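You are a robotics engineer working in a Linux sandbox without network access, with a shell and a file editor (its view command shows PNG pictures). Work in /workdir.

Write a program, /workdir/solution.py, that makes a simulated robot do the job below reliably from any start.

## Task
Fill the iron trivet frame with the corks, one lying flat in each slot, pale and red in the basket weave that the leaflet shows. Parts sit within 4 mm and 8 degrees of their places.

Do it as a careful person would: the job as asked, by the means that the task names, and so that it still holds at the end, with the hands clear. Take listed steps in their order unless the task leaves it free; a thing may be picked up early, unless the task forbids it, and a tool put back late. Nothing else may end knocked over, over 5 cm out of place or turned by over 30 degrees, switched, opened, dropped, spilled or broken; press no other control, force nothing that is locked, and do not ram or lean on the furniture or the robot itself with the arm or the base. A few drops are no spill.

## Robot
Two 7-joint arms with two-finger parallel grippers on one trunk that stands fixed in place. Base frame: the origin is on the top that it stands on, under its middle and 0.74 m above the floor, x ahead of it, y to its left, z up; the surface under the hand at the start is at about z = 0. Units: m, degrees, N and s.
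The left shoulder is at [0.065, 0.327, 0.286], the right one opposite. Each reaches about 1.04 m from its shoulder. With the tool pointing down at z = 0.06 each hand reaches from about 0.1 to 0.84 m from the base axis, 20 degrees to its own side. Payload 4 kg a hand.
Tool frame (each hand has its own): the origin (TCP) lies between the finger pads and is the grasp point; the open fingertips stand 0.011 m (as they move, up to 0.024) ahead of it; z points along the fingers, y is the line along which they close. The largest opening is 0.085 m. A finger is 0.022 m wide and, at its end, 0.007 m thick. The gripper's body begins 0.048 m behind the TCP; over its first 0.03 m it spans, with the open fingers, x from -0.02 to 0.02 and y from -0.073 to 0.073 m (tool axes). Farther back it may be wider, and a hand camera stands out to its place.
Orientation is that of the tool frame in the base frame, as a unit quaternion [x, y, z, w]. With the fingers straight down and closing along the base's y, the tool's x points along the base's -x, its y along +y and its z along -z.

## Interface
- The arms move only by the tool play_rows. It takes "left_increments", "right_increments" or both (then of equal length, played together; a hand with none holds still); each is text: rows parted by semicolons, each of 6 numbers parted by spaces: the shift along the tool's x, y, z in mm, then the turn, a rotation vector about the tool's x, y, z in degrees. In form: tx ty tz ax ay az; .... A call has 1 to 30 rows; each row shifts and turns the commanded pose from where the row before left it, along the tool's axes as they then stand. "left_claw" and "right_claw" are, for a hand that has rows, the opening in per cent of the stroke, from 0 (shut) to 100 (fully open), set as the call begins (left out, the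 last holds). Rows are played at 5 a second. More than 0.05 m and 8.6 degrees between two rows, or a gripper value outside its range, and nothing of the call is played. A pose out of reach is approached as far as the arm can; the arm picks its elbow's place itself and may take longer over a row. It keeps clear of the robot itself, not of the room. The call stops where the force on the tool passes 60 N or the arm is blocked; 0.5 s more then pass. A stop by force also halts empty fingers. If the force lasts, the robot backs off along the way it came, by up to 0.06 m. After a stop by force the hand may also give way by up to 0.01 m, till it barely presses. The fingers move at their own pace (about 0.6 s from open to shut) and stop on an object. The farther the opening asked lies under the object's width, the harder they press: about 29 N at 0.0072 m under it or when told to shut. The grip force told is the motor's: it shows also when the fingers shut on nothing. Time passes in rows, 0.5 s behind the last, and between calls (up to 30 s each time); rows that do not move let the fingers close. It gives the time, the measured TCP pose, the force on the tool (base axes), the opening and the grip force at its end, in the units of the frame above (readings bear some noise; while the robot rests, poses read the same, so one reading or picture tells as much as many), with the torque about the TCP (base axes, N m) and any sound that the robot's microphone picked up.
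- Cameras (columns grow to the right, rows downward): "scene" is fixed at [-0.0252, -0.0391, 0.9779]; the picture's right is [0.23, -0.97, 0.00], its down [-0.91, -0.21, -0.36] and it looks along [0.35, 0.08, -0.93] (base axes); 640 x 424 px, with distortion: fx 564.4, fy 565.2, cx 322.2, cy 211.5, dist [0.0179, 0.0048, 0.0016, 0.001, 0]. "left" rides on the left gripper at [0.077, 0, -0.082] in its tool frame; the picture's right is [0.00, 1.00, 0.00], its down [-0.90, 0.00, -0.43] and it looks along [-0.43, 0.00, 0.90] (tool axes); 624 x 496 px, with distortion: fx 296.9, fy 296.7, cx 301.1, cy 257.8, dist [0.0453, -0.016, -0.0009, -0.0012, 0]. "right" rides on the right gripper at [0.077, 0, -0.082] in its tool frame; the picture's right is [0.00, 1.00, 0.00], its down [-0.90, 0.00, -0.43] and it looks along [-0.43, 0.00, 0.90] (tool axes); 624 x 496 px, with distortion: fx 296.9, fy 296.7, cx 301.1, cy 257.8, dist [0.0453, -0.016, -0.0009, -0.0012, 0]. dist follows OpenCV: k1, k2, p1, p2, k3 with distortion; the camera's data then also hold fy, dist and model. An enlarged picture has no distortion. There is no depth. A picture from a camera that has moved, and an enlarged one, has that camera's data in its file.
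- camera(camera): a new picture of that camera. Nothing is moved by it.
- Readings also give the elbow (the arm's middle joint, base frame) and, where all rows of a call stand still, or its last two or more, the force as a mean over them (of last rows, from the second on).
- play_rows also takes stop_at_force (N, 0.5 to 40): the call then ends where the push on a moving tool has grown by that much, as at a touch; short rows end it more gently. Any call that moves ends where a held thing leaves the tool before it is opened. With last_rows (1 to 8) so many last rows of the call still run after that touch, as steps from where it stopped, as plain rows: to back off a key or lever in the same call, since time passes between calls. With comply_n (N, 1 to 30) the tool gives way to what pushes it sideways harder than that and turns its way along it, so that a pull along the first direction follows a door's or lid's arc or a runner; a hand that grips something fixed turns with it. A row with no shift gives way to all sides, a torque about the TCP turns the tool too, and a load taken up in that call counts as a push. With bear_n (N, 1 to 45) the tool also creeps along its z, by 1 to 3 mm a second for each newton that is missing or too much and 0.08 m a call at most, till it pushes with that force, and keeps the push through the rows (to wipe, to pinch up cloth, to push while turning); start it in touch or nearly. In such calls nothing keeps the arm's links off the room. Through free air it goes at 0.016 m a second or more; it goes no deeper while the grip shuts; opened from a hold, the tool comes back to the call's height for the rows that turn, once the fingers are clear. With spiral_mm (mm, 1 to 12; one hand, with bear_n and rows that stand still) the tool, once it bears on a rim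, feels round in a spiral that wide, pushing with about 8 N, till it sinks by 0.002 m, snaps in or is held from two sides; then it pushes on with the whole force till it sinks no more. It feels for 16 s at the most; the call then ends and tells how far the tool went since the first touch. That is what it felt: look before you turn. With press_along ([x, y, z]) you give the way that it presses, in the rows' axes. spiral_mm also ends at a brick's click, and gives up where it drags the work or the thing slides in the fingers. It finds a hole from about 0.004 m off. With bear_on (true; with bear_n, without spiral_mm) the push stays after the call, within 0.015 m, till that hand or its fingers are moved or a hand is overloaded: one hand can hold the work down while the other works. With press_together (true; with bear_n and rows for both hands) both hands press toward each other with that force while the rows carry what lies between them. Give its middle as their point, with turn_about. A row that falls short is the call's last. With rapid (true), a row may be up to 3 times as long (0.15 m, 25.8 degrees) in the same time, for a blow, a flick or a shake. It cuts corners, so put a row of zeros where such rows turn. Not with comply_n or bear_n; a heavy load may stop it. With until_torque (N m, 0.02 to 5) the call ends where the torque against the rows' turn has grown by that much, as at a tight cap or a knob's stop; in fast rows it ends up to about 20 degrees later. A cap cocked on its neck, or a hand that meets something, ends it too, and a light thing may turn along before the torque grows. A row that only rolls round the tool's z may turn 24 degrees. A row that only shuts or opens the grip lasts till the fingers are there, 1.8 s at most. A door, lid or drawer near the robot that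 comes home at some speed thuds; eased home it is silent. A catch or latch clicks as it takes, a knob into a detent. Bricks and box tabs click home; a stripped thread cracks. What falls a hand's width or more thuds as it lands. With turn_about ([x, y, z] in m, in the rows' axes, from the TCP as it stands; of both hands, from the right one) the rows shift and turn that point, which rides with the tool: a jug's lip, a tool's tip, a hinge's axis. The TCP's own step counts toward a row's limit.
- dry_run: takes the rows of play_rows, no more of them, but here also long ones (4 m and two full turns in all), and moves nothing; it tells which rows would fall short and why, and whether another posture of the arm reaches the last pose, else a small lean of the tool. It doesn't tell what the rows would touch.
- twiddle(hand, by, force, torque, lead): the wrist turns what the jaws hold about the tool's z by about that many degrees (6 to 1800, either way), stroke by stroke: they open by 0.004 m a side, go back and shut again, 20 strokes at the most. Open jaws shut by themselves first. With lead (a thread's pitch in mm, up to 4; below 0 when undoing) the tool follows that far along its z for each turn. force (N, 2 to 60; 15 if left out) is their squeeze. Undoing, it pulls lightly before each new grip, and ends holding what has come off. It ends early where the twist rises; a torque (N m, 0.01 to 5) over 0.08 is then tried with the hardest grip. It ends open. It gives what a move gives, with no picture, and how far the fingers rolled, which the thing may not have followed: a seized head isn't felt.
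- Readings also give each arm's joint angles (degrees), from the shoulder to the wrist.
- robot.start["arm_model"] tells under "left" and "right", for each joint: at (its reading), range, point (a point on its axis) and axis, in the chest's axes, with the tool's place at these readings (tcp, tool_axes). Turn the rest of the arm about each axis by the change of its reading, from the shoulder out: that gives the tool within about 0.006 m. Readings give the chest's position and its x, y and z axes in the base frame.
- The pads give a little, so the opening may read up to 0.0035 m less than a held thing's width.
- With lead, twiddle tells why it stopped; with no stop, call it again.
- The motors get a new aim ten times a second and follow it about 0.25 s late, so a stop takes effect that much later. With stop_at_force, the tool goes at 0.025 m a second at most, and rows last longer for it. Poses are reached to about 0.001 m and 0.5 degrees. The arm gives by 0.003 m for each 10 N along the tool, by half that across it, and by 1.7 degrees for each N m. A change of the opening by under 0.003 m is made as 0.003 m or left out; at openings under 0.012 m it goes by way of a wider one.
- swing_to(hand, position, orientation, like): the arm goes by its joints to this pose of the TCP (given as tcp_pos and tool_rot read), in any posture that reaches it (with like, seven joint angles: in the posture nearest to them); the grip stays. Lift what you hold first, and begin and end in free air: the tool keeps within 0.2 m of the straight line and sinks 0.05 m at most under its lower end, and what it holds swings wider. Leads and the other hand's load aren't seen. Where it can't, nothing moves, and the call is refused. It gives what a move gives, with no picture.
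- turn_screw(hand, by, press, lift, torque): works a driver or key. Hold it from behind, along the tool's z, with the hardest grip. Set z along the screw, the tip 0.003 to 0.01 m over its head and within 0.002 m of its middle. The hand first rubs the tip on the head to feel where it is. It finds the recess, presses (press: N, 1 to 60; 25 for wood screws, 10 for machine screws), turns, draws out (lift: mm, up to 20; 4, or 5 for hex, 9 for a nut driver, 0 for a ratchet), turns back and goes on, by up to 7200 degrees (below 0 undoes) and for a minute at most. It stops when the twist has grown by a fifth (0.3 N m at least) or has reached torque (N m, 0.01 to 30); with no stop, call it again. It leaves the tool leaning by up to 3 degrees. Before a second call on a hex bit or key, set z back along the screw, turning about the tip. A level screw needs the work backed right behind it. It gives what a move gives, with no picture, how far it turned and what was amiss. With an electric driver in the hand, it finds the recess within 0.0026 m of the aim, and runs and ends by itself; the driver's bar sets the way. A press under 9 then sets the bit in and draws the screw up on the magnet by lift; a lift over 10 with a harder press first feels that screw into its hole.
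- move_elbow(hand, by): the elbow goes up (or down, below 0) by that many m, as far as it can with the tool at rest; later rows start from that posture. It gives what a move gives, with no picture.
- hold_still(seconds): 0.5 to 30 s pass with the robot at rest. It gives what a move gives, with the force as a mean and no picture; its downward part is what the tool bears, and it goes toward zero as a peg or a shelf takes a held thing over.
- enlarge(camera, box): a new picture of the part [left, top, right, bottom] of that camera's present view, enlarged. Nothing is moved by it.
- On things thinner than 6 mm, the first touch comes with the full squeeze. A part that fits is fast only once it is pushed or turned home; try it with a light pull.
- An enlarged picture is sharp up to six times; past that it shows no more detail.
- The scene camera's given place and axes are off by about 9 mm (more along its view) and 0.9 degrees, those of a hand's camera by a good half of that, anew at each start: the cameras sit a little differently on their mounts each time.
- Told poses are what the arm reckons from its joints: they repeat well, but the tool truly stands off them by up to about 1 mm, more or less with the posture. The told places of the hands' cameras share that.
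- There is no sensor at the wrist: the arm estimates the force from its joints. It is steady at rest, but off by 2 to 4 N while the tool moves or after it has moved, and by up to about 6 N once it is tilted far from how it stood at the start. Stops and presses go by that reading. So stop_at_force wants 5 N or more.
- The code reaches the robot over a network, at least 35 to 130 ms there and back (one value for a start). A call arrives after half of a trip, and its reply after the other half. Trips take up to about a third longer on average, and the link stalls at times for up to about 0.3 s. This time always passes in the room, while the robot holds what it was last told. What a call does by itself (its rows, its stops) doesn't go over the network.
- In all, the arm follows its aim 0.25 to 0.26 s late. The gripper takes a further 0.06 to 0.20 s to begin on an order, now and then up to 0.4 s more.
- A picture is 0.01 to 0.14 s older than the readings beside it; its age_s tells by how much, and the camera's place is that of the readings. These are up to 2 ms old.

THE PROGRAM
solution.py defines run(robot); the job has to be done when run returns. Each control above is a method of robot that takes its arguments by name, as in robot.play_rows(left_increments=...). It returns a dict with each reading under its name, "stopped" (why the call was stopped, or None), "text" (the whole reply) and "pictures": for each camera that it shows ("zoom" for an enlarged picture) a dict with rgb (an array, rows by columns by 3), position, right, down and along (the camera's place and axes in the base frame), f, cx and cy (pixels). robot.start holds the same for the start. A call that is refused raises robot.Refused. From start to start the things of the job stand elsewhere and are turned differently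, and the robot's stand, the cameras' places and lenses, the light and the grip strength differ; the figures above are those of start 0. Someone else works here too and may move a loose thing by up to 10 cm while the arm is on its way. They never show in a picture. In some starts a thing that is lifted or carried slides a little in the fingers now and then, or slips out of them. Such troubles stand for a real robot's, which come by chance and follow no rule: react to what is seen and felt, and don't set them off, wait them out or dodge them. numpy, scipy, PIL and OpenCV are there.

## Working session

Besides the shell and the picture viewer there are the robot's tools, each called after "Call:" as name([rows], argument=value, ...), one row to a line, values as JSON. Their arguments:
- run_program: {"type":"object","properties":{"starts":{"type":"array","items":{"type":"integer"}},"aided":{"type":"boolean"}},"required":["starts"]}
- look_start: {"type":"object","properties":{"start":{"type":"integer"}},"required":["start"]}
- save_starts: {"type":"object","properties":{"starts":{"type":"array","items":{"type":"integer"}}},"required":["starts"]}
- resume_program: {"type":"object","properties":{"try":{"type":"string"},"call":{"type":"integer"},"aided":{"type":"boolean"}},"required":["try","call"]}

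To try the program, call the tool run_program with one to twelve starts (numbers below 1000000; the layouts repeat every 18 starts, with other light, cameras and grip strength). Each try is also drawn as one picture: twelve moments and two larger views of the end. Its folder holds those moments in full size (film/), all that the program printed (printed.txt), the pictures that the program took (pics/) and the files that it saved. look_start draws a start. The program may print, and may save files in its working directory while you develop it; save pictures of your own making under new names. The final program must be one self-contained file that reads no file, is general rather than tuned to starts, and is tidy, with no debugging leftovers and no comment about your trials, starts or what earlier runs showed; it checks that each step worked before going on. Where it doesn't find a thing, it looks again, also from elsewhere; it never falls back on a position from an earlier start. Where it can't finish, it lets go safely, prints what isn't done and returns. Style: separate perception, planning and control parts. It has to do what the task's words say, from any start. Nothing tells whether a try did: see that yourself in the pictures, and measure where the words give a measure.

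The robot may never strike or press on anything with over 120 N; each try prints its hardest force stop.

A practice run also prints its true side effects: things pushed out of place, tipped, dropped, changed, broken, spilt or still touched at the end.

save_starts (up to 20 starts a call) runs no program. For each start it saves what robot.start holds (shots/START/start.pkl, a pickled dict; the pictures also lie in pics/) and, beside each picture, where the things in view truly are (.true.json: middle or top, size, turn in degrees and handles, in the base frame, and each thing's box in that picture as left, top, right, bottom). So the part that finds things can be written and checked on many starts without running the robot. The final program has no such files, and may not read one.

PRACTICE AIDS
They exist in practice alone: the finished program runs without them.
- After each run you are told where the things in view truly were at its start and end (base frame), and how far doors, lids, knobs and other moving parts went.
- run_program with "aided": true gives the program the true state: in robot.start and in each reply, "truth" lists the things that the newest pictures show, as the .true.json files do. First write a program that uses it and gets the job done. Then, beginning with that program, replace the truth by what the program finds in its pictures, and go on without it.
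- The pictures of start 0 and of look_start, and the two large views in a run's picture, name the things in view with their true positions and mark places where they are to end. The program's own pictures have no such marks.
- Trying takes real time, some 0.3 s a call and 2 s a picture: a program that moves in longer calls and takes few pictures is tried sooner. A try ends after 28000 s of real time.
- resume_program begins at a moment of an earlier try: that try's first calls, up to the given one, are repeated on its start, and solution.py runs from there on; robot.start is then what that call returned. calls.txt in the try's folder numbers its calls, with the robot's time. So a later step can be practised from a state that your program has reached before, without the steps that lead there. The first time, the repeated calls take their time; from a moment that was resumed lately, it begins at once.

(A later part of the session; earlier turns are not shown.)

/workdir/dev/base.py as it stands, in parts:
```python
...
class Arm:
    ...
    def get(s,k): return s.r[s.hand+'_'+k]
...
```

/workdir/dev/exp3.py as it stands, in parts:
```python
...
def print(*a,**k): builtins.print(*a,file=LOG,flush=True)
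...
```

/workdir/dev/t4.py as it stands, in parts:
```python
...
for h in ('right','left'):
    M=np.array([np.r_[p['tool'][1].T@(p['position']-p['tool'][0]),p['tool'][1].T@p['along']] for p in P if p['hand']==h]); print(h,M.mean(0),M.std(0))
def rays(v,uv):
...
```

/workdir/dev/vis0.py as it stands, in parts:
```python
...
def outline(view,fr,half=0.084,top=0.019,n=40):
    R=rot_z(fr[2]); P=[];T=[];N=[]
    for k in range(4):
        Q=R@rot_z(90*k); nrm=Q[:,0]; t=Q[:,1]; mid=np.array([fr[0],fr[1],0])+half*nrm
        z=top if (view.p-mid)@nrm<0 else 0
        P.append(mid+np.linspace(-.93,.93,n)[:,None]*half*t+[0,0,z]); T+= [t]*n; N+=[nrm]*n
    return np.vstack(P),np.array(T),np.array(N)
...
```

View /workdir/my/t.png

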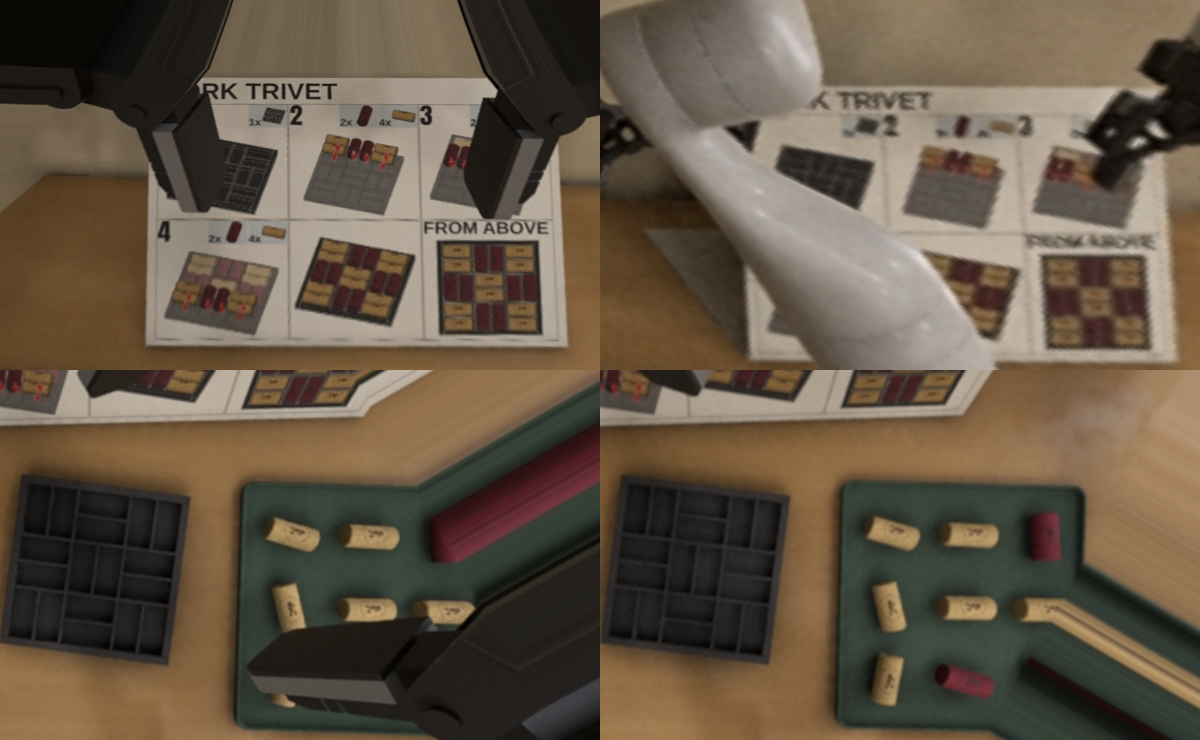

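```bash
mkdir -p /workdir/src; cd /workdir/src; cat > p0_model.py <<'EOF'
"""Fill the iron trivet frame with corks in the basket weave that the leaflet shows.

Each cork is gripped by its flat ends, so that the jaws centre it lengthwise, where
the slots are tight. The hand cameras are first calibrated on the frame. Above the
slot, cork and frame are measured in one picture, and every step is checked.

Parts: the model of the things, perception, planning, control.
Lengths are in metres and angles in degrees, in the base frame unless noted.
"""
from dataclasses import dataclass, field, replace

import cv2
import numpy as np
from scipy.ndimage import gaussian_filter1d
from scipy.optimize import least_squares
from scipy.spatial.transform import Rotation

# ======================================================================================
# Model: the things and the hand
# ======================================================================================

CORK_RADIUS = 0.011
CORK_HALF = 0.023
CORK_BEVEL = 0.0012

FRAME_HALF = 0.084
FRAME_TOP = 0.019
CELL_PITCH = 0.052
SEAT_HEIGHT = 0.020  # of the axis of a cork that lies in a slot

TRAY_HALF = 0.122
TRAY_FLOOR = 0.005
TRAY_RIM = 0.014

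BOARD_WIDTH = 0.42  # the leaflet stands on a board that leans back
BOARD_TOP = 0.28
BOARD_LEAN = 26.0

# The leaflet's weave: three rows of three cells, two corks in each. Pale corks lie
# along the rows and red ones across them. The leaflet fills it row by row.
WEAVE = (("pale", "red", "pale"), ("red", "pale", "red"), ("pale", "red", "pale"))
SLOTS = [(row, cell, side) for row in range(3) for cell in range(3) for side in (-1, 1)]

STROKE = 0.085
PAD_THICKNESS = 0.0075
CAMERA_PLACE = np.array([0.077, 0.0, -0.082])  # in the tool frame
CAMERA_TILT = 25.5
UP = np.array([0.0, 0.0, 1.0])


def turn(axis, degrees):
    """Rotation matrix about the axis "x", "y" or "z"; degrees may be an array."""
    angle = np.radians(degrees)
    k = "xyz".index(axis)
    i, j = (k + 1) % 3, (k + 2) % 3
    matrix = np.zeros(np.shape(angle) + (3, 3))
    matrix[..., k, k] = 1.0
    matrix[..., i, i] = matrix[..., j, j] = np.cos(angle)
    matrix[..., j, i] = np.sin(angle)
    matrix[..., i, j] = -np.sin(angle)
    return matrix


def wrap(degrees, period=360.0):
    return (degrees + period / 2) % period - period / 2


def unit(vectors):
    return vectors / np.maximum(np.linalg.norm(vectors, axis=-1, keepdims=True), 1e-12)


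def box_points(xs, ys, zs):
    return np.array([(x, y, z) for x in xs for y in ys for z in zs], float)


def fingertip_reach(opening):
    """How far the fingertips stand ahead of the TCP: they swing on parallel links."""
    link, spread = 0.0567, 0.0371 - (STROKE - opening) / 2
    return np.sqrt(link**2 - spread**2) - 0.0319


def slot_colour(slot):
    return WEAVE[slot[0]][slot[1]]


@dataclass
class Pose:
    position: np.ndarray
    axes: np.ndarray

    def to_base(self, points):
        return points @ self.axes.T + self.position

    def to_local(self, points):
        return (points - self.position) @ self.axes

    def shifted(self, by):
        return Pose(self.position + by, self.axes)

    def gap_to(self, other):
        """The distance and the angle between two poses."""
        angle = Rotation.from_matrix(self.axes.T @ other.axes).magnitude()
        return np.linalg.norm(self.position - other.position), np.degrees(angle)


@dataclass(eq=False)
class Cork:
    colour: str
    centre: np.ndarray
    yaw: float  # heading of its axis
    tilt: float = 0.0  # rise of its axis
    support: float = 0.0  # share of its outline that the pictures bear out
    failed: set = field(default_factory=set)  # grips that did not work where it lies

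    @property
    def pose(self):
        return Pose(self.centre, turn("z", self.yaw) @ turn("y", -self.tilt))

    @property
    def axis(self):
        return self.pose.axes[:, 0]

    def gap_to(self, other):
        """The distance between the middles and the angle between the axes."""
        angle = np.degrees(np.arccos(min(1.0, abs(self.axis @ other.axis))))
        return np.linalg.norm(self.centre - other.centre), angle

    def is_near(self, other, distance, angle):
        apart, turned = self.gap_to(other)
        return self.colour == other.colour and apart < distance and turned < angle

    def overlaps(self, other):
        along = np.linspace(-0.013, 0.013, 7)[:, None]
        mine, theirs = self.centre + along * self.axis, other.centre + along * other.axis
        return np.linalg.norm(mine[:, None] - theirs, axis=-1).min() < 0.016


@dataclass
class Square:
    """Something square that lies on the table: a tray or the frame."""

    x: float
    y: float
    yaw: float

    @property
    def pose(self):
        return Pose(np.array([self.x, self.y, 0.0]), turn("z", self.yaw))

    def reach_of(self, points):
        """Half the side of the smallest square about the middle that holds each point."""
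        return np.abs(self.pose.to_local(points)[..., :2]).max(axis=-1)


class Frame(Square):
    """The trivet frame; its yaw is the heading of the rows."""

    def seat(self, slot):
        """The cork that belongs in a slot, lying in its place."""
        row, cell, side = slot
        pale = slot_colour(slot) == "pale"
        place = np.array([(cell - 1) * CELL_PITCH, (row - 1) * CELL_PITCH, SEAT_HEIGHT])
        place[1 if pale else 0] += side * CELL_PITCH / 4
        return Cork(slot_colour(slot), self.pose.to_base(place), self.yaw + (0 if pale else 90))

    def turned_toward(self, yaw):
        """The same frame, which looks alike from both ends, with its yaw nearest to yaw."""
        return Frame(self.x, self.y, yaw + wrap(self.yaw - yaw, 180))


@dataclass
class Board:
    """A leaning board. Its pose lies in the middle of its foot, with x pointing into it."""

    foot: Pose
    half_width: float

    def distance(self, points):
        depth, along, height = np.moveaxis(self.foot.to_local(points), -1, 0)
        lean = np.radians(BOARD_LEAN)
        ahead = height * np.sin(lean) - depth * np.cos(lean)
        outside = np.stack([ahead, np.abs(along) - self.half_width, height - BOARD_TOP])
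        return np.linalg.norm(np.maximum(outside, 0.0), axis=0)

    def hides(self, points):
        """Whether points on the table lie behind the foot, where the print may be seen."""
        depth, along, _ = np.moveaxis(self.foot.to_local(points), -1, 0)
        return (depth > 0) & (np.abs(along) < self.half_width + depth)


EOF
cat > p1_perception.py <<'EOF'
# ======================================================================================
# Perception
# ======================================================================================

WORK_AREA = ((0.02, 0.68), (-0.62, 1.12))
CAMERA_AXES = turn("y", -CAMERA_TILT) @ turn("z", 90)  # in the tool frame


def tone_of(rgb):
    """Red against green, green against blue, and brightness, all as logarithms."""
    log = np.log(np.maximum(rgb, 0.0) + 4.0)
    return np.stack([log[..., 0] - log[..., 1], log[..., 1] - log[..., 2], log[..., 1]], -1)


class View:
    """A picture of a hand camera, with its geometry and its colour classes."""

    def __init__(self, picture, opening, mount=None, table_tone=None):
        self.rgb = np.asarray(picture["rgb"], np.float32)
        self.focus = np.array([picture["f"], picture.get("fy", picture["f"])])
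        self.middle = np.array([picture["cx"], picture["cy"]])
        self.distortion = np.asarray(picture.get("dist", np.zeros(5)), float)
        u, _, vt = np.linalg.svd(np.c_[picture["right"], picture["down"], picture["along"]])
        self.told = Pose(np.asarray(picture["position"], float), u @ vt)
        tool_axes = self.told.axes @ CAMERA_AXES.T
        self.tool = Pose(self.told.position - tool_axes @ CAMERA_PLACE, tool_axes)
        self.set_mount(np.zeros(6) if mount is None else mount)
        self.smooth = cv2.GaussianBlur(self.rgb, (0, 0), 0.9)
        self.free = self._free_of_fingers(opening, 0.007 if mount is None else 0.0015)
        self.table_tone = self._table_tone() if table_tone is None else table_tone

    def set_mount(self, mount):
        """Correct the told camera pose by a shift and a rotation vector in its own axes."""
        twist = Rotation.from_rotvec(mount[3:], degrees=True).as_matrix()
        self.camera = Pose(self.told.to_base(mount[:3]), self.told.axes @ twist)

    def project(self, points):
        local = self.camera.to_local(points)
        depth = np.maximum(local[..., 2], 1e-3)
        x, y = np.clip(local[..., 0] / depth, -3, 3), np.clip(local[..., 1] / depth, -3, 3)
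        r2 = np.minimum(x * x + y * y, 2.5)
        k1, k2, p1, p2, k3 = self.distortion
        gain = 1 + r2 * (k1 + r2 * (k2 + r2 * k3))
        u = x * gain + 2 * p1 * x * y + p2 * (r2 + 2 * x * x)
        v = y * gain + 2 * p2 * x * y + p1 * (r2 + 2 * y * y)
        return np.stack([u, v], -1) * self.focus + self.middle

    @staticmethod
    def sample(image, pixels, border=cv2.BORDER_REPLICATE):
        pixels = pixels.astype(np.float32)
        if pixels.ndim == 2:
            return View.sample(image, pixels[None], border)[0]
        return cv2.remap(image, pixels, None, cv2.INTER_LINEAR, borderMode=border)

    def shows(self, points):
        """Whether points are in the picture and not behind the fingers."""
        return self.sample(self.free, self.project(points), cv2.BORDER_CONSTANT) > 0.99

    def classes(self, rgb):
        """Colour classes, judged against the table so that the light's cast drops out."""
        redness, yellowness, light = np.moveaxis(tone_of(rgb) - self.table_tone, -1, 0)
        neutral = (redness > -0.35) & (redness < -0.08)
        return {
            "red": (redness > 0.15) & (yellowness < -0.22),
            "pale": (redness > -0.2) & (redness < 0.15) & (yellowness > -0.22) & (light > -0.9),
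            "tray": (redness < -0.35) & (yellowness > -0.5) & (yellowness < -0.1),
            "iron": neutral & (yellowness < -0.26) & (light < -0.45),
            "paper": neutral & (yellowness < -0.2) & (light > -0.1),
        }

    def classes_at(self, points):
        return self.classes(self.sample(self.smooth, self.project(points)))

    def _free_of_fingers(self, opening, margin):
        free = np.ones(self.rgb.shape[:2], np.float32)
        free[:2] = free[-2:] = free[:, :2] = free[:, -2:] = 0
        inner, tip = opening / 2 - margin, fingertip_reach(opening) + margin
        pad, link = 0.011 + margin, 0.019 + margin
        outer = inner + PAD_THICKNESS + 2 * margin
        ends = box_points((-pad, pad), (inner, outer), (tip, tip - 0.04))
        backs = box_points((-pad, pad), (outer + 0.008,), (tip - 0.022, tip - 0.04))
        joints = box_points((-link, link), (inner, outer + 0.018), (tip - 0.042,))
        roots = box_points((-link, link), (0.008, 0.073 + margin), (-0.07,))
        knuckles = box_points((-link, link), (outer + 0.035,), (tip - 0.055,))
        body = box_points((-0.03, 0.03), (0.0, 0.04), (-0.055 + margin, -0.08))
        for part in (np.r_[ends, backs], np.r_[joints, roots, knuckles], body):
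            for mirror in ((1, 1, 1), (1, -1, 1)):
                corners = self.project(self.tool.to_base(part * mirror))
                cv2.fillConvexPoly(free, cv2.convexHull(corners.round().astype(np.int32)), 0)
        return free

    def _table_tone(self):
        tone = tone_of(self.smooth[self.free > 0])
        wood = (tone[:, 0] > 0.1) & (tone[:, 0] < 0.55) & (tone[:, 1] > 0.3)
        return np.median(tone[wood] if wood.any() else tone, axis=0)


class TopView:
    """A view redrawn on a level grid: rows run along x and columns along y."""

    def __init__(self, view, height, cell, area=WORK_AREA):
        self.cell = cell
        xs, ys = (np.arange(low, high, cell) for low, high in area)
        self.points = np.stack(np.broadcast_arrays(xs[:, None], ys[None], height), -1)
        pixels_per_cell = view.focus[0] * cell / (view.camera.position[2] - height)
        image = cv2.GaussianBlur(view.rgb, (0, 0), max(0.6, 0.45 * pixels_per_cell))
        self.rgb = view.sample(image, view.project(self.points))
        self.seen = view.shows(self.points)
        self.classes = {name: mask & self.seen for name, mask in view.classes(self.rgb).items()}


def area_around(centre, half):
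    return (centre[0] - half, centre[0] + half), (centre[1] - half, centre[1] + half)


# ---- fitting outlines to edges -------------------------------------------------------


@dataclass
class Outline:
    """Points on a thing's outline in its own frame, with their directions and sides."""

    points: np.ndarray
    tangents: np.ndarray
    outward: np.ndarray
    sides: np.ndarray


@dataclass
class Edges:
    """The edges that one view shows along an outline."""

    view: View
    outline: Outline
    pixels: np.ndarray
    normals: np.ndarray
    visible: np.ndarray
    found: np.ndarray

    def misses(self, pose):
        drawn = self.view.project(pose.to_base(self.outline.points))
        return ((drawn - self.pixels) * self.normals).sum(axis=1)

    def fitting(self, pose, tolerance):
        scale = self.view.focus[0] / np.linalg.norm(self.view.camera.position - pose.position)
        return self.found & (np.abs(self.misses(pose)) < max(0.9, tolerance * scale))


def trace_edges(view, outline, pose, reach, inside, masked=True):
    """Look across an outline, up to reach away, for steps out of the colour class inside."""
    points = pose.to_base(outline.points)
    drawn = view.project(points)
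    tangents = unit(view.project(points + 1e-3 * outline.tangents @ pose.axes.T) - drawn)
    normals = np.c_[tangents[:, 1], -tangents[:, 0]]
    outward = view.project(points + 1e-3 * outline.outward @ pose.axes.T) - drawn
    normals *= np.where((outward * normals).sum(axis=1) < 0, -1, 1)[:, None]

    span = max(1.5, reach * view.focus[0] / np.linalg.norm(view.camera.position - pose.position))
    rim = 6
    steps = np.arange(-round(2 * span) - rim, round(2 * span) + rim + 1) * 0.5
    lines = drawn[:, None] + steps[None, :, None] * normals[:, None]
    profile = sum(view.sample(view.rgb, lines + k * tangents[:, None]) for k in (-1, 0, 1)) / 3
    slope = gaussian_filter1d(profile, 1.5, axis=1, order=1)
    level = gaussian_filter1d(profile, 1.5, axis=1)
    before, after = level[:, : -2 * rim], level[:, 2 * rim :]
    contrast = np.linalg.norm(after - before, axis=2) / ((after + before).mean(axis=2) / 2 + 12)
    steepness = np.linalg.norm(slope, axis=2)
    left, here, right = (steepness[:, rim + k : len(steps) - rim + k] for k in (-1, 0, 1))
    usable = (here >= left) & (here >= right) & (contrast > 0.14) & view.classes(before)[inside]
    if inside == "iron":
        usable &= after.sum(axis=2) > 1.35 * before.sum(axis=2)
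    nearness = np.exp(-0.5 * (steps[rim:-rim] / span) ** 2)
    merit = usable * np.sqrt(here * contrast) * nearness

    best = (np.arange(len(drawn)), merit.argmax(axis=1))
    bend = np.minimum(left[best] - 2 * here[best] + right[best], -1e-6)
    offset = steps[rim:-rim][best[1]] + 0.25 * np.clip((left[best] - right[best]) / bend, -1, 1)
    visible = view.shows(points) if masked else np.ones(len(points), bool)
    pixels = drawn + offset[:, None] * normals
    return Edges(view, outline, pixels, normals, visible, visible & (merit[best] > 0))


def settle(misses, values, prior, spread, scale):
    """Robust least squares on misses in pixels, with a loose pull toward the prior."""
    for _ in range(4):
        now = misses(values)
        slopes = np.array([misses(values + 0.01 * d) - now for d in np.diag(spread)]).T * 100
        weighted = slopes.T / (1 + (now / scale) ** 2)
        pull = (values - prior) / spread
        step = np.linalg.solve(weighted @ slopes + np.eye(len(values)), weighted @ now + pull)
        values = values - step * spread
    return values


def fit_outline(views, outline_of, pose_of, start, spread, reaches, inside, masked=True):
    """Fit a pose's values to edges; gives them with the edges found at the end."""
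    values, edges = start, []
    for reach in reaches:
        pose = pose_of(values)
        edges = [trace_edges(v, outline_of(v, pose), pose, reach, inside, masked) for v in views]

        def misses(trial):
            trial_pose = pose_of(trial)
            return np.concatenate([e.misses(trial_pose)[e.found] for e in edges])

        values = settle(misses, values, start, np.asarray(spread), max(0.5, 400 * reach))
    return values, edges


# ---- the frame -----------------------------------------------------------------------


def frame_outline(view, pose):
    """The rim's upper edge, or the lower one on sides that face the camera."""
    camera, count = pose.to_local(view.camera.position), 36
    parts = []
    for side in range(4):
        normal, tangent, _ = turn("z", 90 * side).T
        height = FRAME_TOP if camera @ normal < FRAME_HALF else 0.0
        along = np.linspace(-0.93, 0.93, count)[:, None] * tangent
        points = FRAME_HALF * (normal + along) + height * UP
        parts.append((points, [tangent] * count, [normal] * count, [side] * count))
    return Outline(*map(np.concatenate, zip(*parts)))


def fit_frame(view, guess, reaches=(0.004, 0.002, 0.001), tolerance=0.0008):
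    """The frame close to a guess, with its edges; None if the picture does not bear it out."""
    start = np.array([guess.x, guess.y, guess.yaw])
    values, (edges,) = fit_outline(
        [view], frame_outline, lambda v: Frame(*v).pose, start, (0.003, 0.003, 1.0), reaches, "iron"
    )
    frame = Frame(*values)
    fitting = edges.fitting(frame.pose, tolerance)
    counts = np.bincount(edges.outline.sides[fitting], minlength=4)
    both_ways = min(counts[0] + counts[2], counts[1] + counts[3]) >= 5
    if both_ways and counts.sum() >= max(22, 0.45 * edges.visible.sum()):
        return frame, edges
    return None


def with_weave_direction(view, frame):
    """Turn the frame by a quarter if the lines between paired slots run the other way."""
    along, across = np.linspace(-0.017, 0.017, 15), np.linspace(-0.006, 0.006, 25)
    strip = box_points(along, across, [FRAME_TOP]).reshape(len(along), len(across), 3)
    vote = 0.0
    for row, cell, _ in SLOTS[::2]:
        middle = np.array([cell - 1, row - 1, 0]) * CELL_PITCH
        strips = [frame.pose.to_base(middle + strip @ turn("z", a).T) for a in (0, 90)]
        if all(view.shows(points).all() for points in strips):
            lines = [np.median(view.sample(view.rgb, view.project(s)), axis=0) for s in strips]
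            lengthwise, crosswise = (np.log(line + 4).std(axis=0).sum() for line in lines)
            sign = 1 if WEAVE[row][cell] == "pale" else -1
            vote += sign * (lengthwise - crosswise) / (lengthwise + crosswise + 1e-6)
    if abs(vote) < 0.8:
        return None
    return Frame(frame.x, frame.y, frame.yaw + (0 if vote > 0 else 90))


def find_frame(view, area=WORK_AREA):
    """Search a view for the dark square rim with bare table around it."""
    top = TopView(view, FRAME_TOP, 0.003, area)
    iron, wood, seen = (
        m.astype(np.float32) for m in (top.classes["iron"], top.classes["pale"], top.seen)
    )
    offsets = np.arange(-50, 51) * top.cell
    grid = box_points(offsets, offsets, [0.0]).reshape(len(offsets), len(offsets), 3)

    def share(mask, band):
        kernel = (band / band.sum()).astype(np.float32)
        sums = [cv2.filter2D(m, -1, kernel, borderType=cv2.BORDER_CONSTANT) for m in (mask, seen)]
        return sums[0] / np.maximum(sums[1], 0.55)

    guesses = []
    for yaw in np.arange(0, 90, 5.0):
        reach = Square(0, 0, yaw).reach_of(grid)
        rim, around = (reach > 0.074) & (reach < 0.084), (reach > 0.087) & (reach < 0.101)
        score = share(iron, rim) + share(0.5 * (wood - iron), around)
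        best = np.unravel_index(score.argmax(), score.shape)
        guesses.append((score[best], Frame(*top.points[best][:2], yaw)))
    for score, guess in sorted(guesses, key=lambda g: -g[0])[:3]:
        rough = score > 0.75 and fit_frame(view, guess, (0.012, 0.008, 0.005, 0.004), 0.004)
        if rough:
            return with_weave_direction(view, rough[0])
    return None


def calibrate(views, frame):
    """Find how the camera truly sits on the hand from several views of the frame.

    Gives the mount's correction and the frame, or None if the views do not agree.
    """
    prior = np.r_[np.zeros(6), frame.x, frame.y, frame.yaw]
    spread = np.array([0.005] * 3 + [0.6] * 3 + [0.02, 0.02, 5.0])
    alone = [fit_frame(view, frame, (0.014, 0.009, 0.006, 0.005), 0.005) for view in views]
    if not all(alone):
        return None
    values, edges = prior, [found for _, found in alone]

    def misses(trial):
        parts = []
        for found in edges:
            found.view.set_mount(trial[:6])
            upper = found.outline.points[:, 2] > 0
            parts.append(found.misses(Frame(*trial[6:]).pose)[found.found & upper])
        return np.concatenate(parts + [(trial - prior) / spread])

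    for reach in (0.003, 0.0015, 0.0015):
        values = least_squares(misses, values, loss="soft_l1", f_scale=0.4, x_scale=spread).x
        misses(values)
        pose = Frame(*values[6:]).pose
        edges = [trace_edges(v, frame_outline(v, pose), pose, reach, "iron") for v in views]
    agreed = all(e.fitting(pose, 0.0008).sum() > 0.6 * e.visible.sum() for e in edges)
    if not agreed or np.abs((values - prior) / spread)[:6].max() > 4:
        return None
    return values[:6], Frame(*values[6:])


# ---- corks ---------------------------------------------------------------------------


def cork_outline(view, pose):
    """The silhouette of a cork: two straight flanks (sides 0, 1) and two arcs (2, 3)."""
    camera = pose.to_local(view.camera.position)
    axis = np.array([1.0, 0.0, 0.0])
    toward = unit(camera * (0, 1, 1))
    aside = np.cross(axis, toward)
    grazing = np.arccos(min(1.0, CORK_RADIUS / max(np.hypot(camera[1], camera[2]), 1e-6)))
    parts = []
    for side, sign in enumerate((1, -1)):
        normal = np.cos(grazing) * toward + sign * np.sin(grazing) * aside
        points = np.linspace(-0.019, 0.019, 16)[:, None] * axis + CORK_RADIUS * normal
        parts.append((points, [axis] * 16, [normal] * 16, [side] * 16))
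    for side, sign in enumerate((1, -1), start=2):
        facing = -toward if sign * camera[0] > CORK_HALF else toward
        angles = np.radians(np.linspace(-52, 52, 10))[:, None]
        spokes = np.cos(angles) * facing + np.sin(angles) * aside
        points = sign * CORK_HALF * axis + (CORK_RADIUS - CORK_BEVEL) * spokes
        parts.append((points, np.cross(axis, spokes), [sign * axis] * 10, [side] * 10))
    return Outline(*map(np.concatenate, zip(*parts)))


def colour_share(view, cork):
    """How much of the cork's side toward the camera has the cork's colour."""
    toward = unit(cork.pose.to_local(view.camera.position) * (0, 1, 1))
    aside = np.cross((1.0, 0.0, 0.0), toward)
    patch = box_points(np.linspace(-0.019, 0.019, 9), (-0.007, -0.0035, 0, 0.0035, 0.007), [0.009])
    points = cork.pose.to_base(patch @ np.array([(1.0, 0.0, 0.0), aside, toward]))
    return view.classes_at(points)[cork.colour].mean()


def fit_cork(views, guess, spread, reaches=(0.004, 0.002, 0.001), masked=True):
    """Fit a cork near a guess; spread says how free its x, y, z, yaw and tilt are.

    Its support is 0 unless it has its colour and its flanks and ends are all seen.
    """

    def cork_of(values):
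        return Cork(guess.colour, values[:3], values[3], values[4])

    start = np.r_[guess.centre, guess.yaw, guess.tilt]
    values, edges = fit_outline(
        views, cork_outline, lambda v: cork_of(v).pose, start, spread, reaches, guess.colour, masked
    )
    cork = cork_of(values)
    sides = edges[0].outline.sides
    fitting = np.array([e.fitting(cork.pose, 0.0006) for e in edges])
    weakest = min(fitting[:, sides == side].mean(axis=1).max() for side in range(4))
    if weakest >= 0.3 and max(colour_share(view, cork) for view in views) > 0.6:
        visible = sum(e.visible.sum() for e in edges)
        cork.support = fitting.sum() / max(visible, len(sides))
    return cork


def cork_guesses(top):
    """Places where a top view shows an oblong of a cork's colour, with edges all round."""
    log = np.log(top.rgb + 10.0)
    slopes = [cv2.Sobel(log, -1, *order, scale=1 / 8) for order in ((0, 1), (1, 0))]
    pad = round(0.04 / top.cell)
    rows, columns = top.seen.shape
    xx, xy, yy = (
        np.pad((slopes[i] * slopes[j]).sum(axis=2) * top.seen, pad)
        for i, j in ((0, 0), (0, 1), (1, 1))
    )
    masks = {c: np.pad(top.classes[c].astype(np.float32), pad) for c in ("pale", "red")}

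    def edge_across(direction):
        x, y, _ = direction
        strength = np.sqrt(np.maximum(xx * x * x + 2 * xy * x * y + yy * y * y, 0.0))
        return cv2.dilate(np.clip((strength - 0.03) / 0.07, 0, 1), np.ones((2, 2), np.uint8))

    def mean_over(image, axes, along, across):
        shifts = (box_points(along, across, [0]) @ axes.T / top.cell).round().astype(int) + pad
        return np.mean([image[i : i + rows : 2, j : j + columns : 2] for i, j, _ in shifts], 0)

    yaws, lengthwise, crosswise = np.arange(0, 180, 10.0), np.linspace(-0.017, 0.017, 6), (-0.005, 0, 0.005)
    scores = {colour: [] for colour in masks}
    for axes in turn("z", yaws):
        ends, flanks = edge_across(axes[:, 0]), edge_across(axes[:, 1])
        shape = 1.0
        for sign in (1, -1):
            widths, lengths = sign * np.array([0.011, 0.0135]), sign * np.array([0.023, 0.026, 0.029])
            shape = shape * np.max([mean_over(flanks, axes, lengthwise, [w]) for w in widths], 0)
            shape = shape * np.max([mean_over(ends, axes, [n], crosswise) for n in lengths], 0) ** 0.5
        for colour, mask in masks.items():
            fill = mean_over(mask, axes, lengthwise, (-0.0065, 0, 0.0065))
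            scores[colour].append(shape * fill**2 * (1 - 0.5 * mean_over(flanks, axes, lengthwise[[0, -1]], (-0.004, 0, 0.004))))
    guesses = []
    for colour, stack in scores.items():
        best, yaw = np.max(stack, axis=0), yaws[np.argmax(stack, axis=0)]
        best = cv2.GaussianBlur(best.astype(np.float32), (0, 0), 0.6)
        peaks = (best > 0.12) & (best == cv2.dilate(best, np.ones((5, 5), np.uint8)))
        for i, j in zip(*np.nonzero(peaks)):
            guesses.append(Cork(colour, top.points[2 * i, 2 * j], yaw[i, j], support=best[i, j]))
    return sorted(guesses, key=lambda cork: -cork.support)[:60]


def without_overlaps(corks):
    kept = []
    for cork in sorted(corks, key=lambda c: -c.support):
        if not any(cork.overlaps(other) for other in kept):
            kept.append(cork)
    return kept


def find_lying_corks(view, area=WORK_AREA):
    """Corks that lie flat on the table or a tray."""
    top = TopView(view, TRAY_FLOOR + CORK_RADIUS, 0.0015, area)
    ring = np.array([(np.cos(a), np.sin(a), 0) for a in np.arange(16) * np.pi / 8]) * 0.034
    corks = []
    for guess in cork_guesses(top):
        around = view.classes_at(guess.centre + ring - CORK_RADIUS * UP)
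        on_tray = around["tray"].mean() > around["pale"].mean()
        if (around["tray"] | around["pale"] | around["iron"] | around["red"]).mean() < 0.6:
            continue
        height = CORK_RADIUS + (TRAY_FLOOR if on_tray else 0.0)
        ray = guess.centre - view.camera.position
        guess.centre = guess.centre + ray * (height - guess.centre[2]) / ray[2]
        cork = fit_cork([view], guess, (0.006, 0.006, 0.0003, 10.0, 0.05), (0.006, 0.003, 0.0015))
        if cork.support > 0.62:
            corks.append(cork)
    return without_overlaps(corks)


def find_raised_corks(views, area, known):
    """Corks at any height and tilt, as on top of the frame, from views from two places."""
    corks = []
    for view in views:
        for guess in cork_guesses(TopView(view, 0.03, 0.0015, area)):
            ray = guess.centre - view.camera.position
            starts = [
                replace(guess, centre=guess.centre + ray * (height - guess.centre[2]) / ray[2])
                for height in (0.014, 0.022, 0.031, 0.04)
            ]
            if any(s.is_near(c, 0.006, 12) for s in starts for c in known + corks):
                continue
            spread = (0.006, 0.006, 0.006, 10.0, 12.0)
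            fits = [fit_cork(views, s, spread, (0.006, 0.004, 0.002, 0.001)) for s in starts]
            best = max(fits, key=lambda cork: cork.support)
            if best.support > 0.55 and best.centre[2] > CORK_RADIUS - 0.003:
                corks.append(best)
    return [c for c in without_overlaps(corks) if not any(c.overlaps(k) for k in known)]


def find_held_cork(view, colour, expected):
    """The cork between the pads; expected is where its middle was, in the tool frame."""
    axis = view.tool.axes[:, 1]
    yaw, tilt = np.degrees(np.arctan2(axis[1], axis[0])), np.degrees(np.arcsin(axis[2]))
    best = None
    for slide in ((0, 0), (0, 4), (-4, 2), (4, 2), (0, 8), (0, -4), (-5, 7), (5, 7), (0, 12)):
        centre = view.tool.to_base(expected + np.array([slide[0], 0, slide[1]]) * 1e-3)
        guess = Cork(colour, centre, yaw, tilt)
        cork = fit_cork([view], guess, (0.003, 0.003, 0.003, 0.7, 0.5), (0.003, 0.0015, 0.0008), False)
        between_pads = abs(view.tool.to_local(cork.centre)[1]) < 0.003
        if between_pads and (best is None or cork.support > best.support):
            best = cork
        if best is not None and best.support > 0.85:
            break
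    return best if best is not None and best.support > 0.55 else None


def is_seated(views, frame, slot):
    """Whether the slot's cork lies in it, well within what the task allows."""
    seat = frame.seat(slot)
    height, tilt = (0.003, 4.0) if len(views) > 1 else (0.0003, 0.1)
    cork = fit_cork(views, seat, (0.002, 0.002, height, 3.0, tilt), (0.0025, 0.0015, 0.0008))
    along, across, above = np.abs(seat.pose.to_local(cork.centre))
    in_place = along < 0.0025 and across < 0.002 and above < 0.0025
    return cork.support > 0.5 and in_place and cork.gap_to(seat)[1] < 3.5


def is_empty(view, frame, slot):
    """Whether the slot's mouth shows nothing but iron."""
    mouth = box_points(np.linspace(-0.018, 0.018, 9), (-0.003, 0, 0.003), [FRAME_TOP - SEAT_HEIGHT])
    classes = view.classes_at(frame.seat(slot).pose.to_base(mouth))
    return (classes["pale"] | classes["red"]).mean() < 0.2


# ---- trays and boards ----------------------------------------------------------------


def find_trays(view):
    """The green trays that a view shows whole."""
    top = TopView(view, TRAY_FLOOR, 0.002)
    mask = cv2.morphologyEx(top.classes["tray"].astype(np.uint8), cv2.MORPH_OPEN, np.ones((3, 3)))
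    trays = []
    for contour in cv2.findContours(mask, cv2.RETR_EXTERNAL, cv2.CHAIN_APPROX_SIMPLE)[0]:
        corners = top.points[contour[:, 0, 1], contour[:, 0, 0], :2].astype(np.float32)
        (x, y), size, yaw = cv2.minAreaRect(corners)
        if np.abs(np.array(size) - 2 * TRAY_HALF).max() < 0.018:
            trays.append(Square(x, y, yaw))
    return trays


def find_boards(view):
    """Boards that face the robot, from the lines where bare table gives way to paper."""
    top = TopView(view, 0.0, 0.002)
    paper, wood = (top.classes[name].astype(np.float32) for name in ("paper", "pale"))
    behind = cv2.blur(paper, (5, 30), anchor=(2, 0)) > 0.3
    before = cv2.blur(wood, (1, 8), anchor=(0, 7)) > 0.4
    deep = cv2.blur(paper + wood, (15, 30), anchor=(7, 0)) > cv2.blur(wood, (15, 30), anchor=(7, 0)) * 1.8
    starts = (paper > 0) & behind & before & deep & (top.points[..., 0] > 0.3)
    feet = top.points[starts.argmax(axis=0), np.arange(starts.shape[1])][starts.any(axis=0)]
    boards = []
    while len(feet) and len(boards) < 3:
        lines = []
        for axes in turn("z", np.arange(-25, 25.1, 0.5)):
            depth = feet @ axes[:, 0]
            on_line = np.abs(depth[:, None] - depth) < 0.003
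            lines.append((on_line[on_line.sum(axis=1).argmax()], axes))
        on_line, axes = max(lines, key=lambda line: line[0].sum())
        if on_line.sum() * top.cell < 0.12:
            break
        local = feet[on_line] @ axes
        low, high = np.percentile(local[:, 1], (1, 99))
        middle = axes @ np.array([np.median(local[:, 0]), (low + high) / 2, 0.0])
        unseen = max(0.0, BOARD_WIDTH - (high - low))
        boards.append(Board(Pose(middle, axes), (high - low) / 2 + unseen + 0.01))
        feet = feet[~on_line]
    return boards


EOF
cd ../dev; cat > lib.py <<'EOF'
import glob,pickle,os,sys,time,json,numpy as np,cv2
src=''.join(open(f).read() for f in sorted(glob.glob('/workdir/src/p*.py')))
open('/workdir/dev/built.py','w').write(src)
from built import *
np.set_printoptions(precision=2,suppress=True,linewidth=200)
def load_run(d):
    if os.path.exists(d+'/pics.pkl'): return pickle.load(open(d+'/pics.pkl','rb'))
    M=pickle.load(open(d+'/meta.pkl','rb'))
    F=sorted([f for f in glob.glob(d+'/pics/*.png') if not os.path.basename(f).startswith('000') and 'scene' not in f],key=lambda f:int(os.path.basename(f).split('_')[0]))
    if len(F)!=len(M): print('count',len(F),len(M))
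    for m,f in zip(M,F): m['file']=f
    return M
def pic(m):
    if 'rgb' in m: return m
    return dict(m,rgb=cv2.imread(m['file'])[:,:,::-1].copy())
def tcorks(T): return [Cork('pale' if 'pale' in t['name'] else 'red',np.array(t['centre']),t['yaw']+90,t['tilt']-90) for t in T if 'cork' in t['name']]
def tframe(T): return [Frame(*t['centre'][:2],t['yaw']) for t in T if 'frame' in t['name']][0]
def draw(v,corks=(),frame=None,boards=(),trays=(),mask=True,gain=1.3):
    im=np.clip(v.rgb*gain,0,255).astype(np.uint8).copy()
    if mask:
        cv2.drawContours(im,cv2.findContours((v.free>0).astype(np.uint8),cv2.RETR_LIST,cv2.CHAIN_APPROX_NONE)[0],-1,(0,128,255),1)
    def dots(P,c):
        for u in v.project(P): cv2.circle(im,tuple(int(k) for k in np.round(u*16)),8,c,-1,cv2.LINE_AA,4)
    for c in corks: dots(c.pose.to_base(cork_outline(v,c.pose).points),(0,255,255) if c.colour=='pale' else (0,255,0))
    if frame: dots(frame.pose.to_base(frame_outline(v,frame.pose).points),(255,0,255))
    for b in boards: dots(b.foot.to_base(box_points([0],np.linspace(-1,1,80)*b.half_width,[0])),(255,0,0))
    for t in trays:
        s=np.linspace(-1,1,30)*TRAY_HALF; dots(t.pose.to_base(np.r_[box_points(s,(-TRAY_HALF,TRAY_HALF),[0.01]),box_points((-TRAY_HALF,TRAY_HALF),s,[0.01])]),(255,255,0))
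    return im
def sheet(ims,cols,name='/workdir/my/t.png',scale=1):
    ims=[cv2.resize(i,None,fx=scale,fy=scale,interpolation=cv2.INTER_AREA) for i in ims]
    ims+=[ims[0]*0]*(-len(ims)%cols)
    cv2.imwrite(name,np.vstack([np.hstack(ims[i:i+cols]) for i in range(0,len(ims),cols)])[:,:,::-1])
EOF
cat > t5.py <<'EOF'
from lib import *
ims=[]
for d in sorted(glob.glob('../runs/006_*')):
    M=load_run(d)
    for m in M:
        if m['tag']!='survey': continue
        v=View(pic(m),m['width']); t=time.time()
        f=find_frame(v); t1=time.time(); C=find_lying_corks(v); t2=time.time(); B=find_boards(v); Tr=find_trays(v); t3=time.time()
        tf=tframe(m['truth'])
        print(d[-8:],m['hand'],f and np.array([(f.x-tf.x)*1e3,(f.y-tf.y)*1e3,wrap(f.yaw-tf.yaw,180)]),len(C),np.array([c.support for c in C]).min() if C else 0,len(B),len(Tr),np.array([t1-t,t2-t1,t3-t2]))
        ims.append(draw(v,C,f,B,Tr))
sheet(ims[:6],3)
EOF
python3 t5.py
```

```text
6_start1 left None 5 0.7884615384615384 0 1 [0.49 0.66 0.07]
6_start1 right [ 0.98 -6.5   0.16] 9 0.8269230769230769 1 1 [0.45 0.67 0.07]
_start12 left None 5 0.8846153846153846 0 1 [0.42 0.63 0.07]
_start12 right [8.48 0.62 0.07] 10 0.8269230769230769 1 1 [0.48 0.72 0.08]
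_start13 left None 8 0.9423076923076923 0 1 [0.47 0.74 0.07]
_start13 right [ 5.65 -1.36 -0.12] 7 0.8269230769230769 1 1 [0.5  0.83 0.08]
_start14 left None 8 0.9230769230769231 1 1 [0.5  0.71 0.08]
_start14 right [-0.63 -0.25  0.83] 7 0.7115384615384616 1 1 [0.49 0.74 0.07]
6_start3 left [-2.04 -1.77  0.12] 9 0.7884615384615384 0 1 [0.49 0.81 0.07]
```

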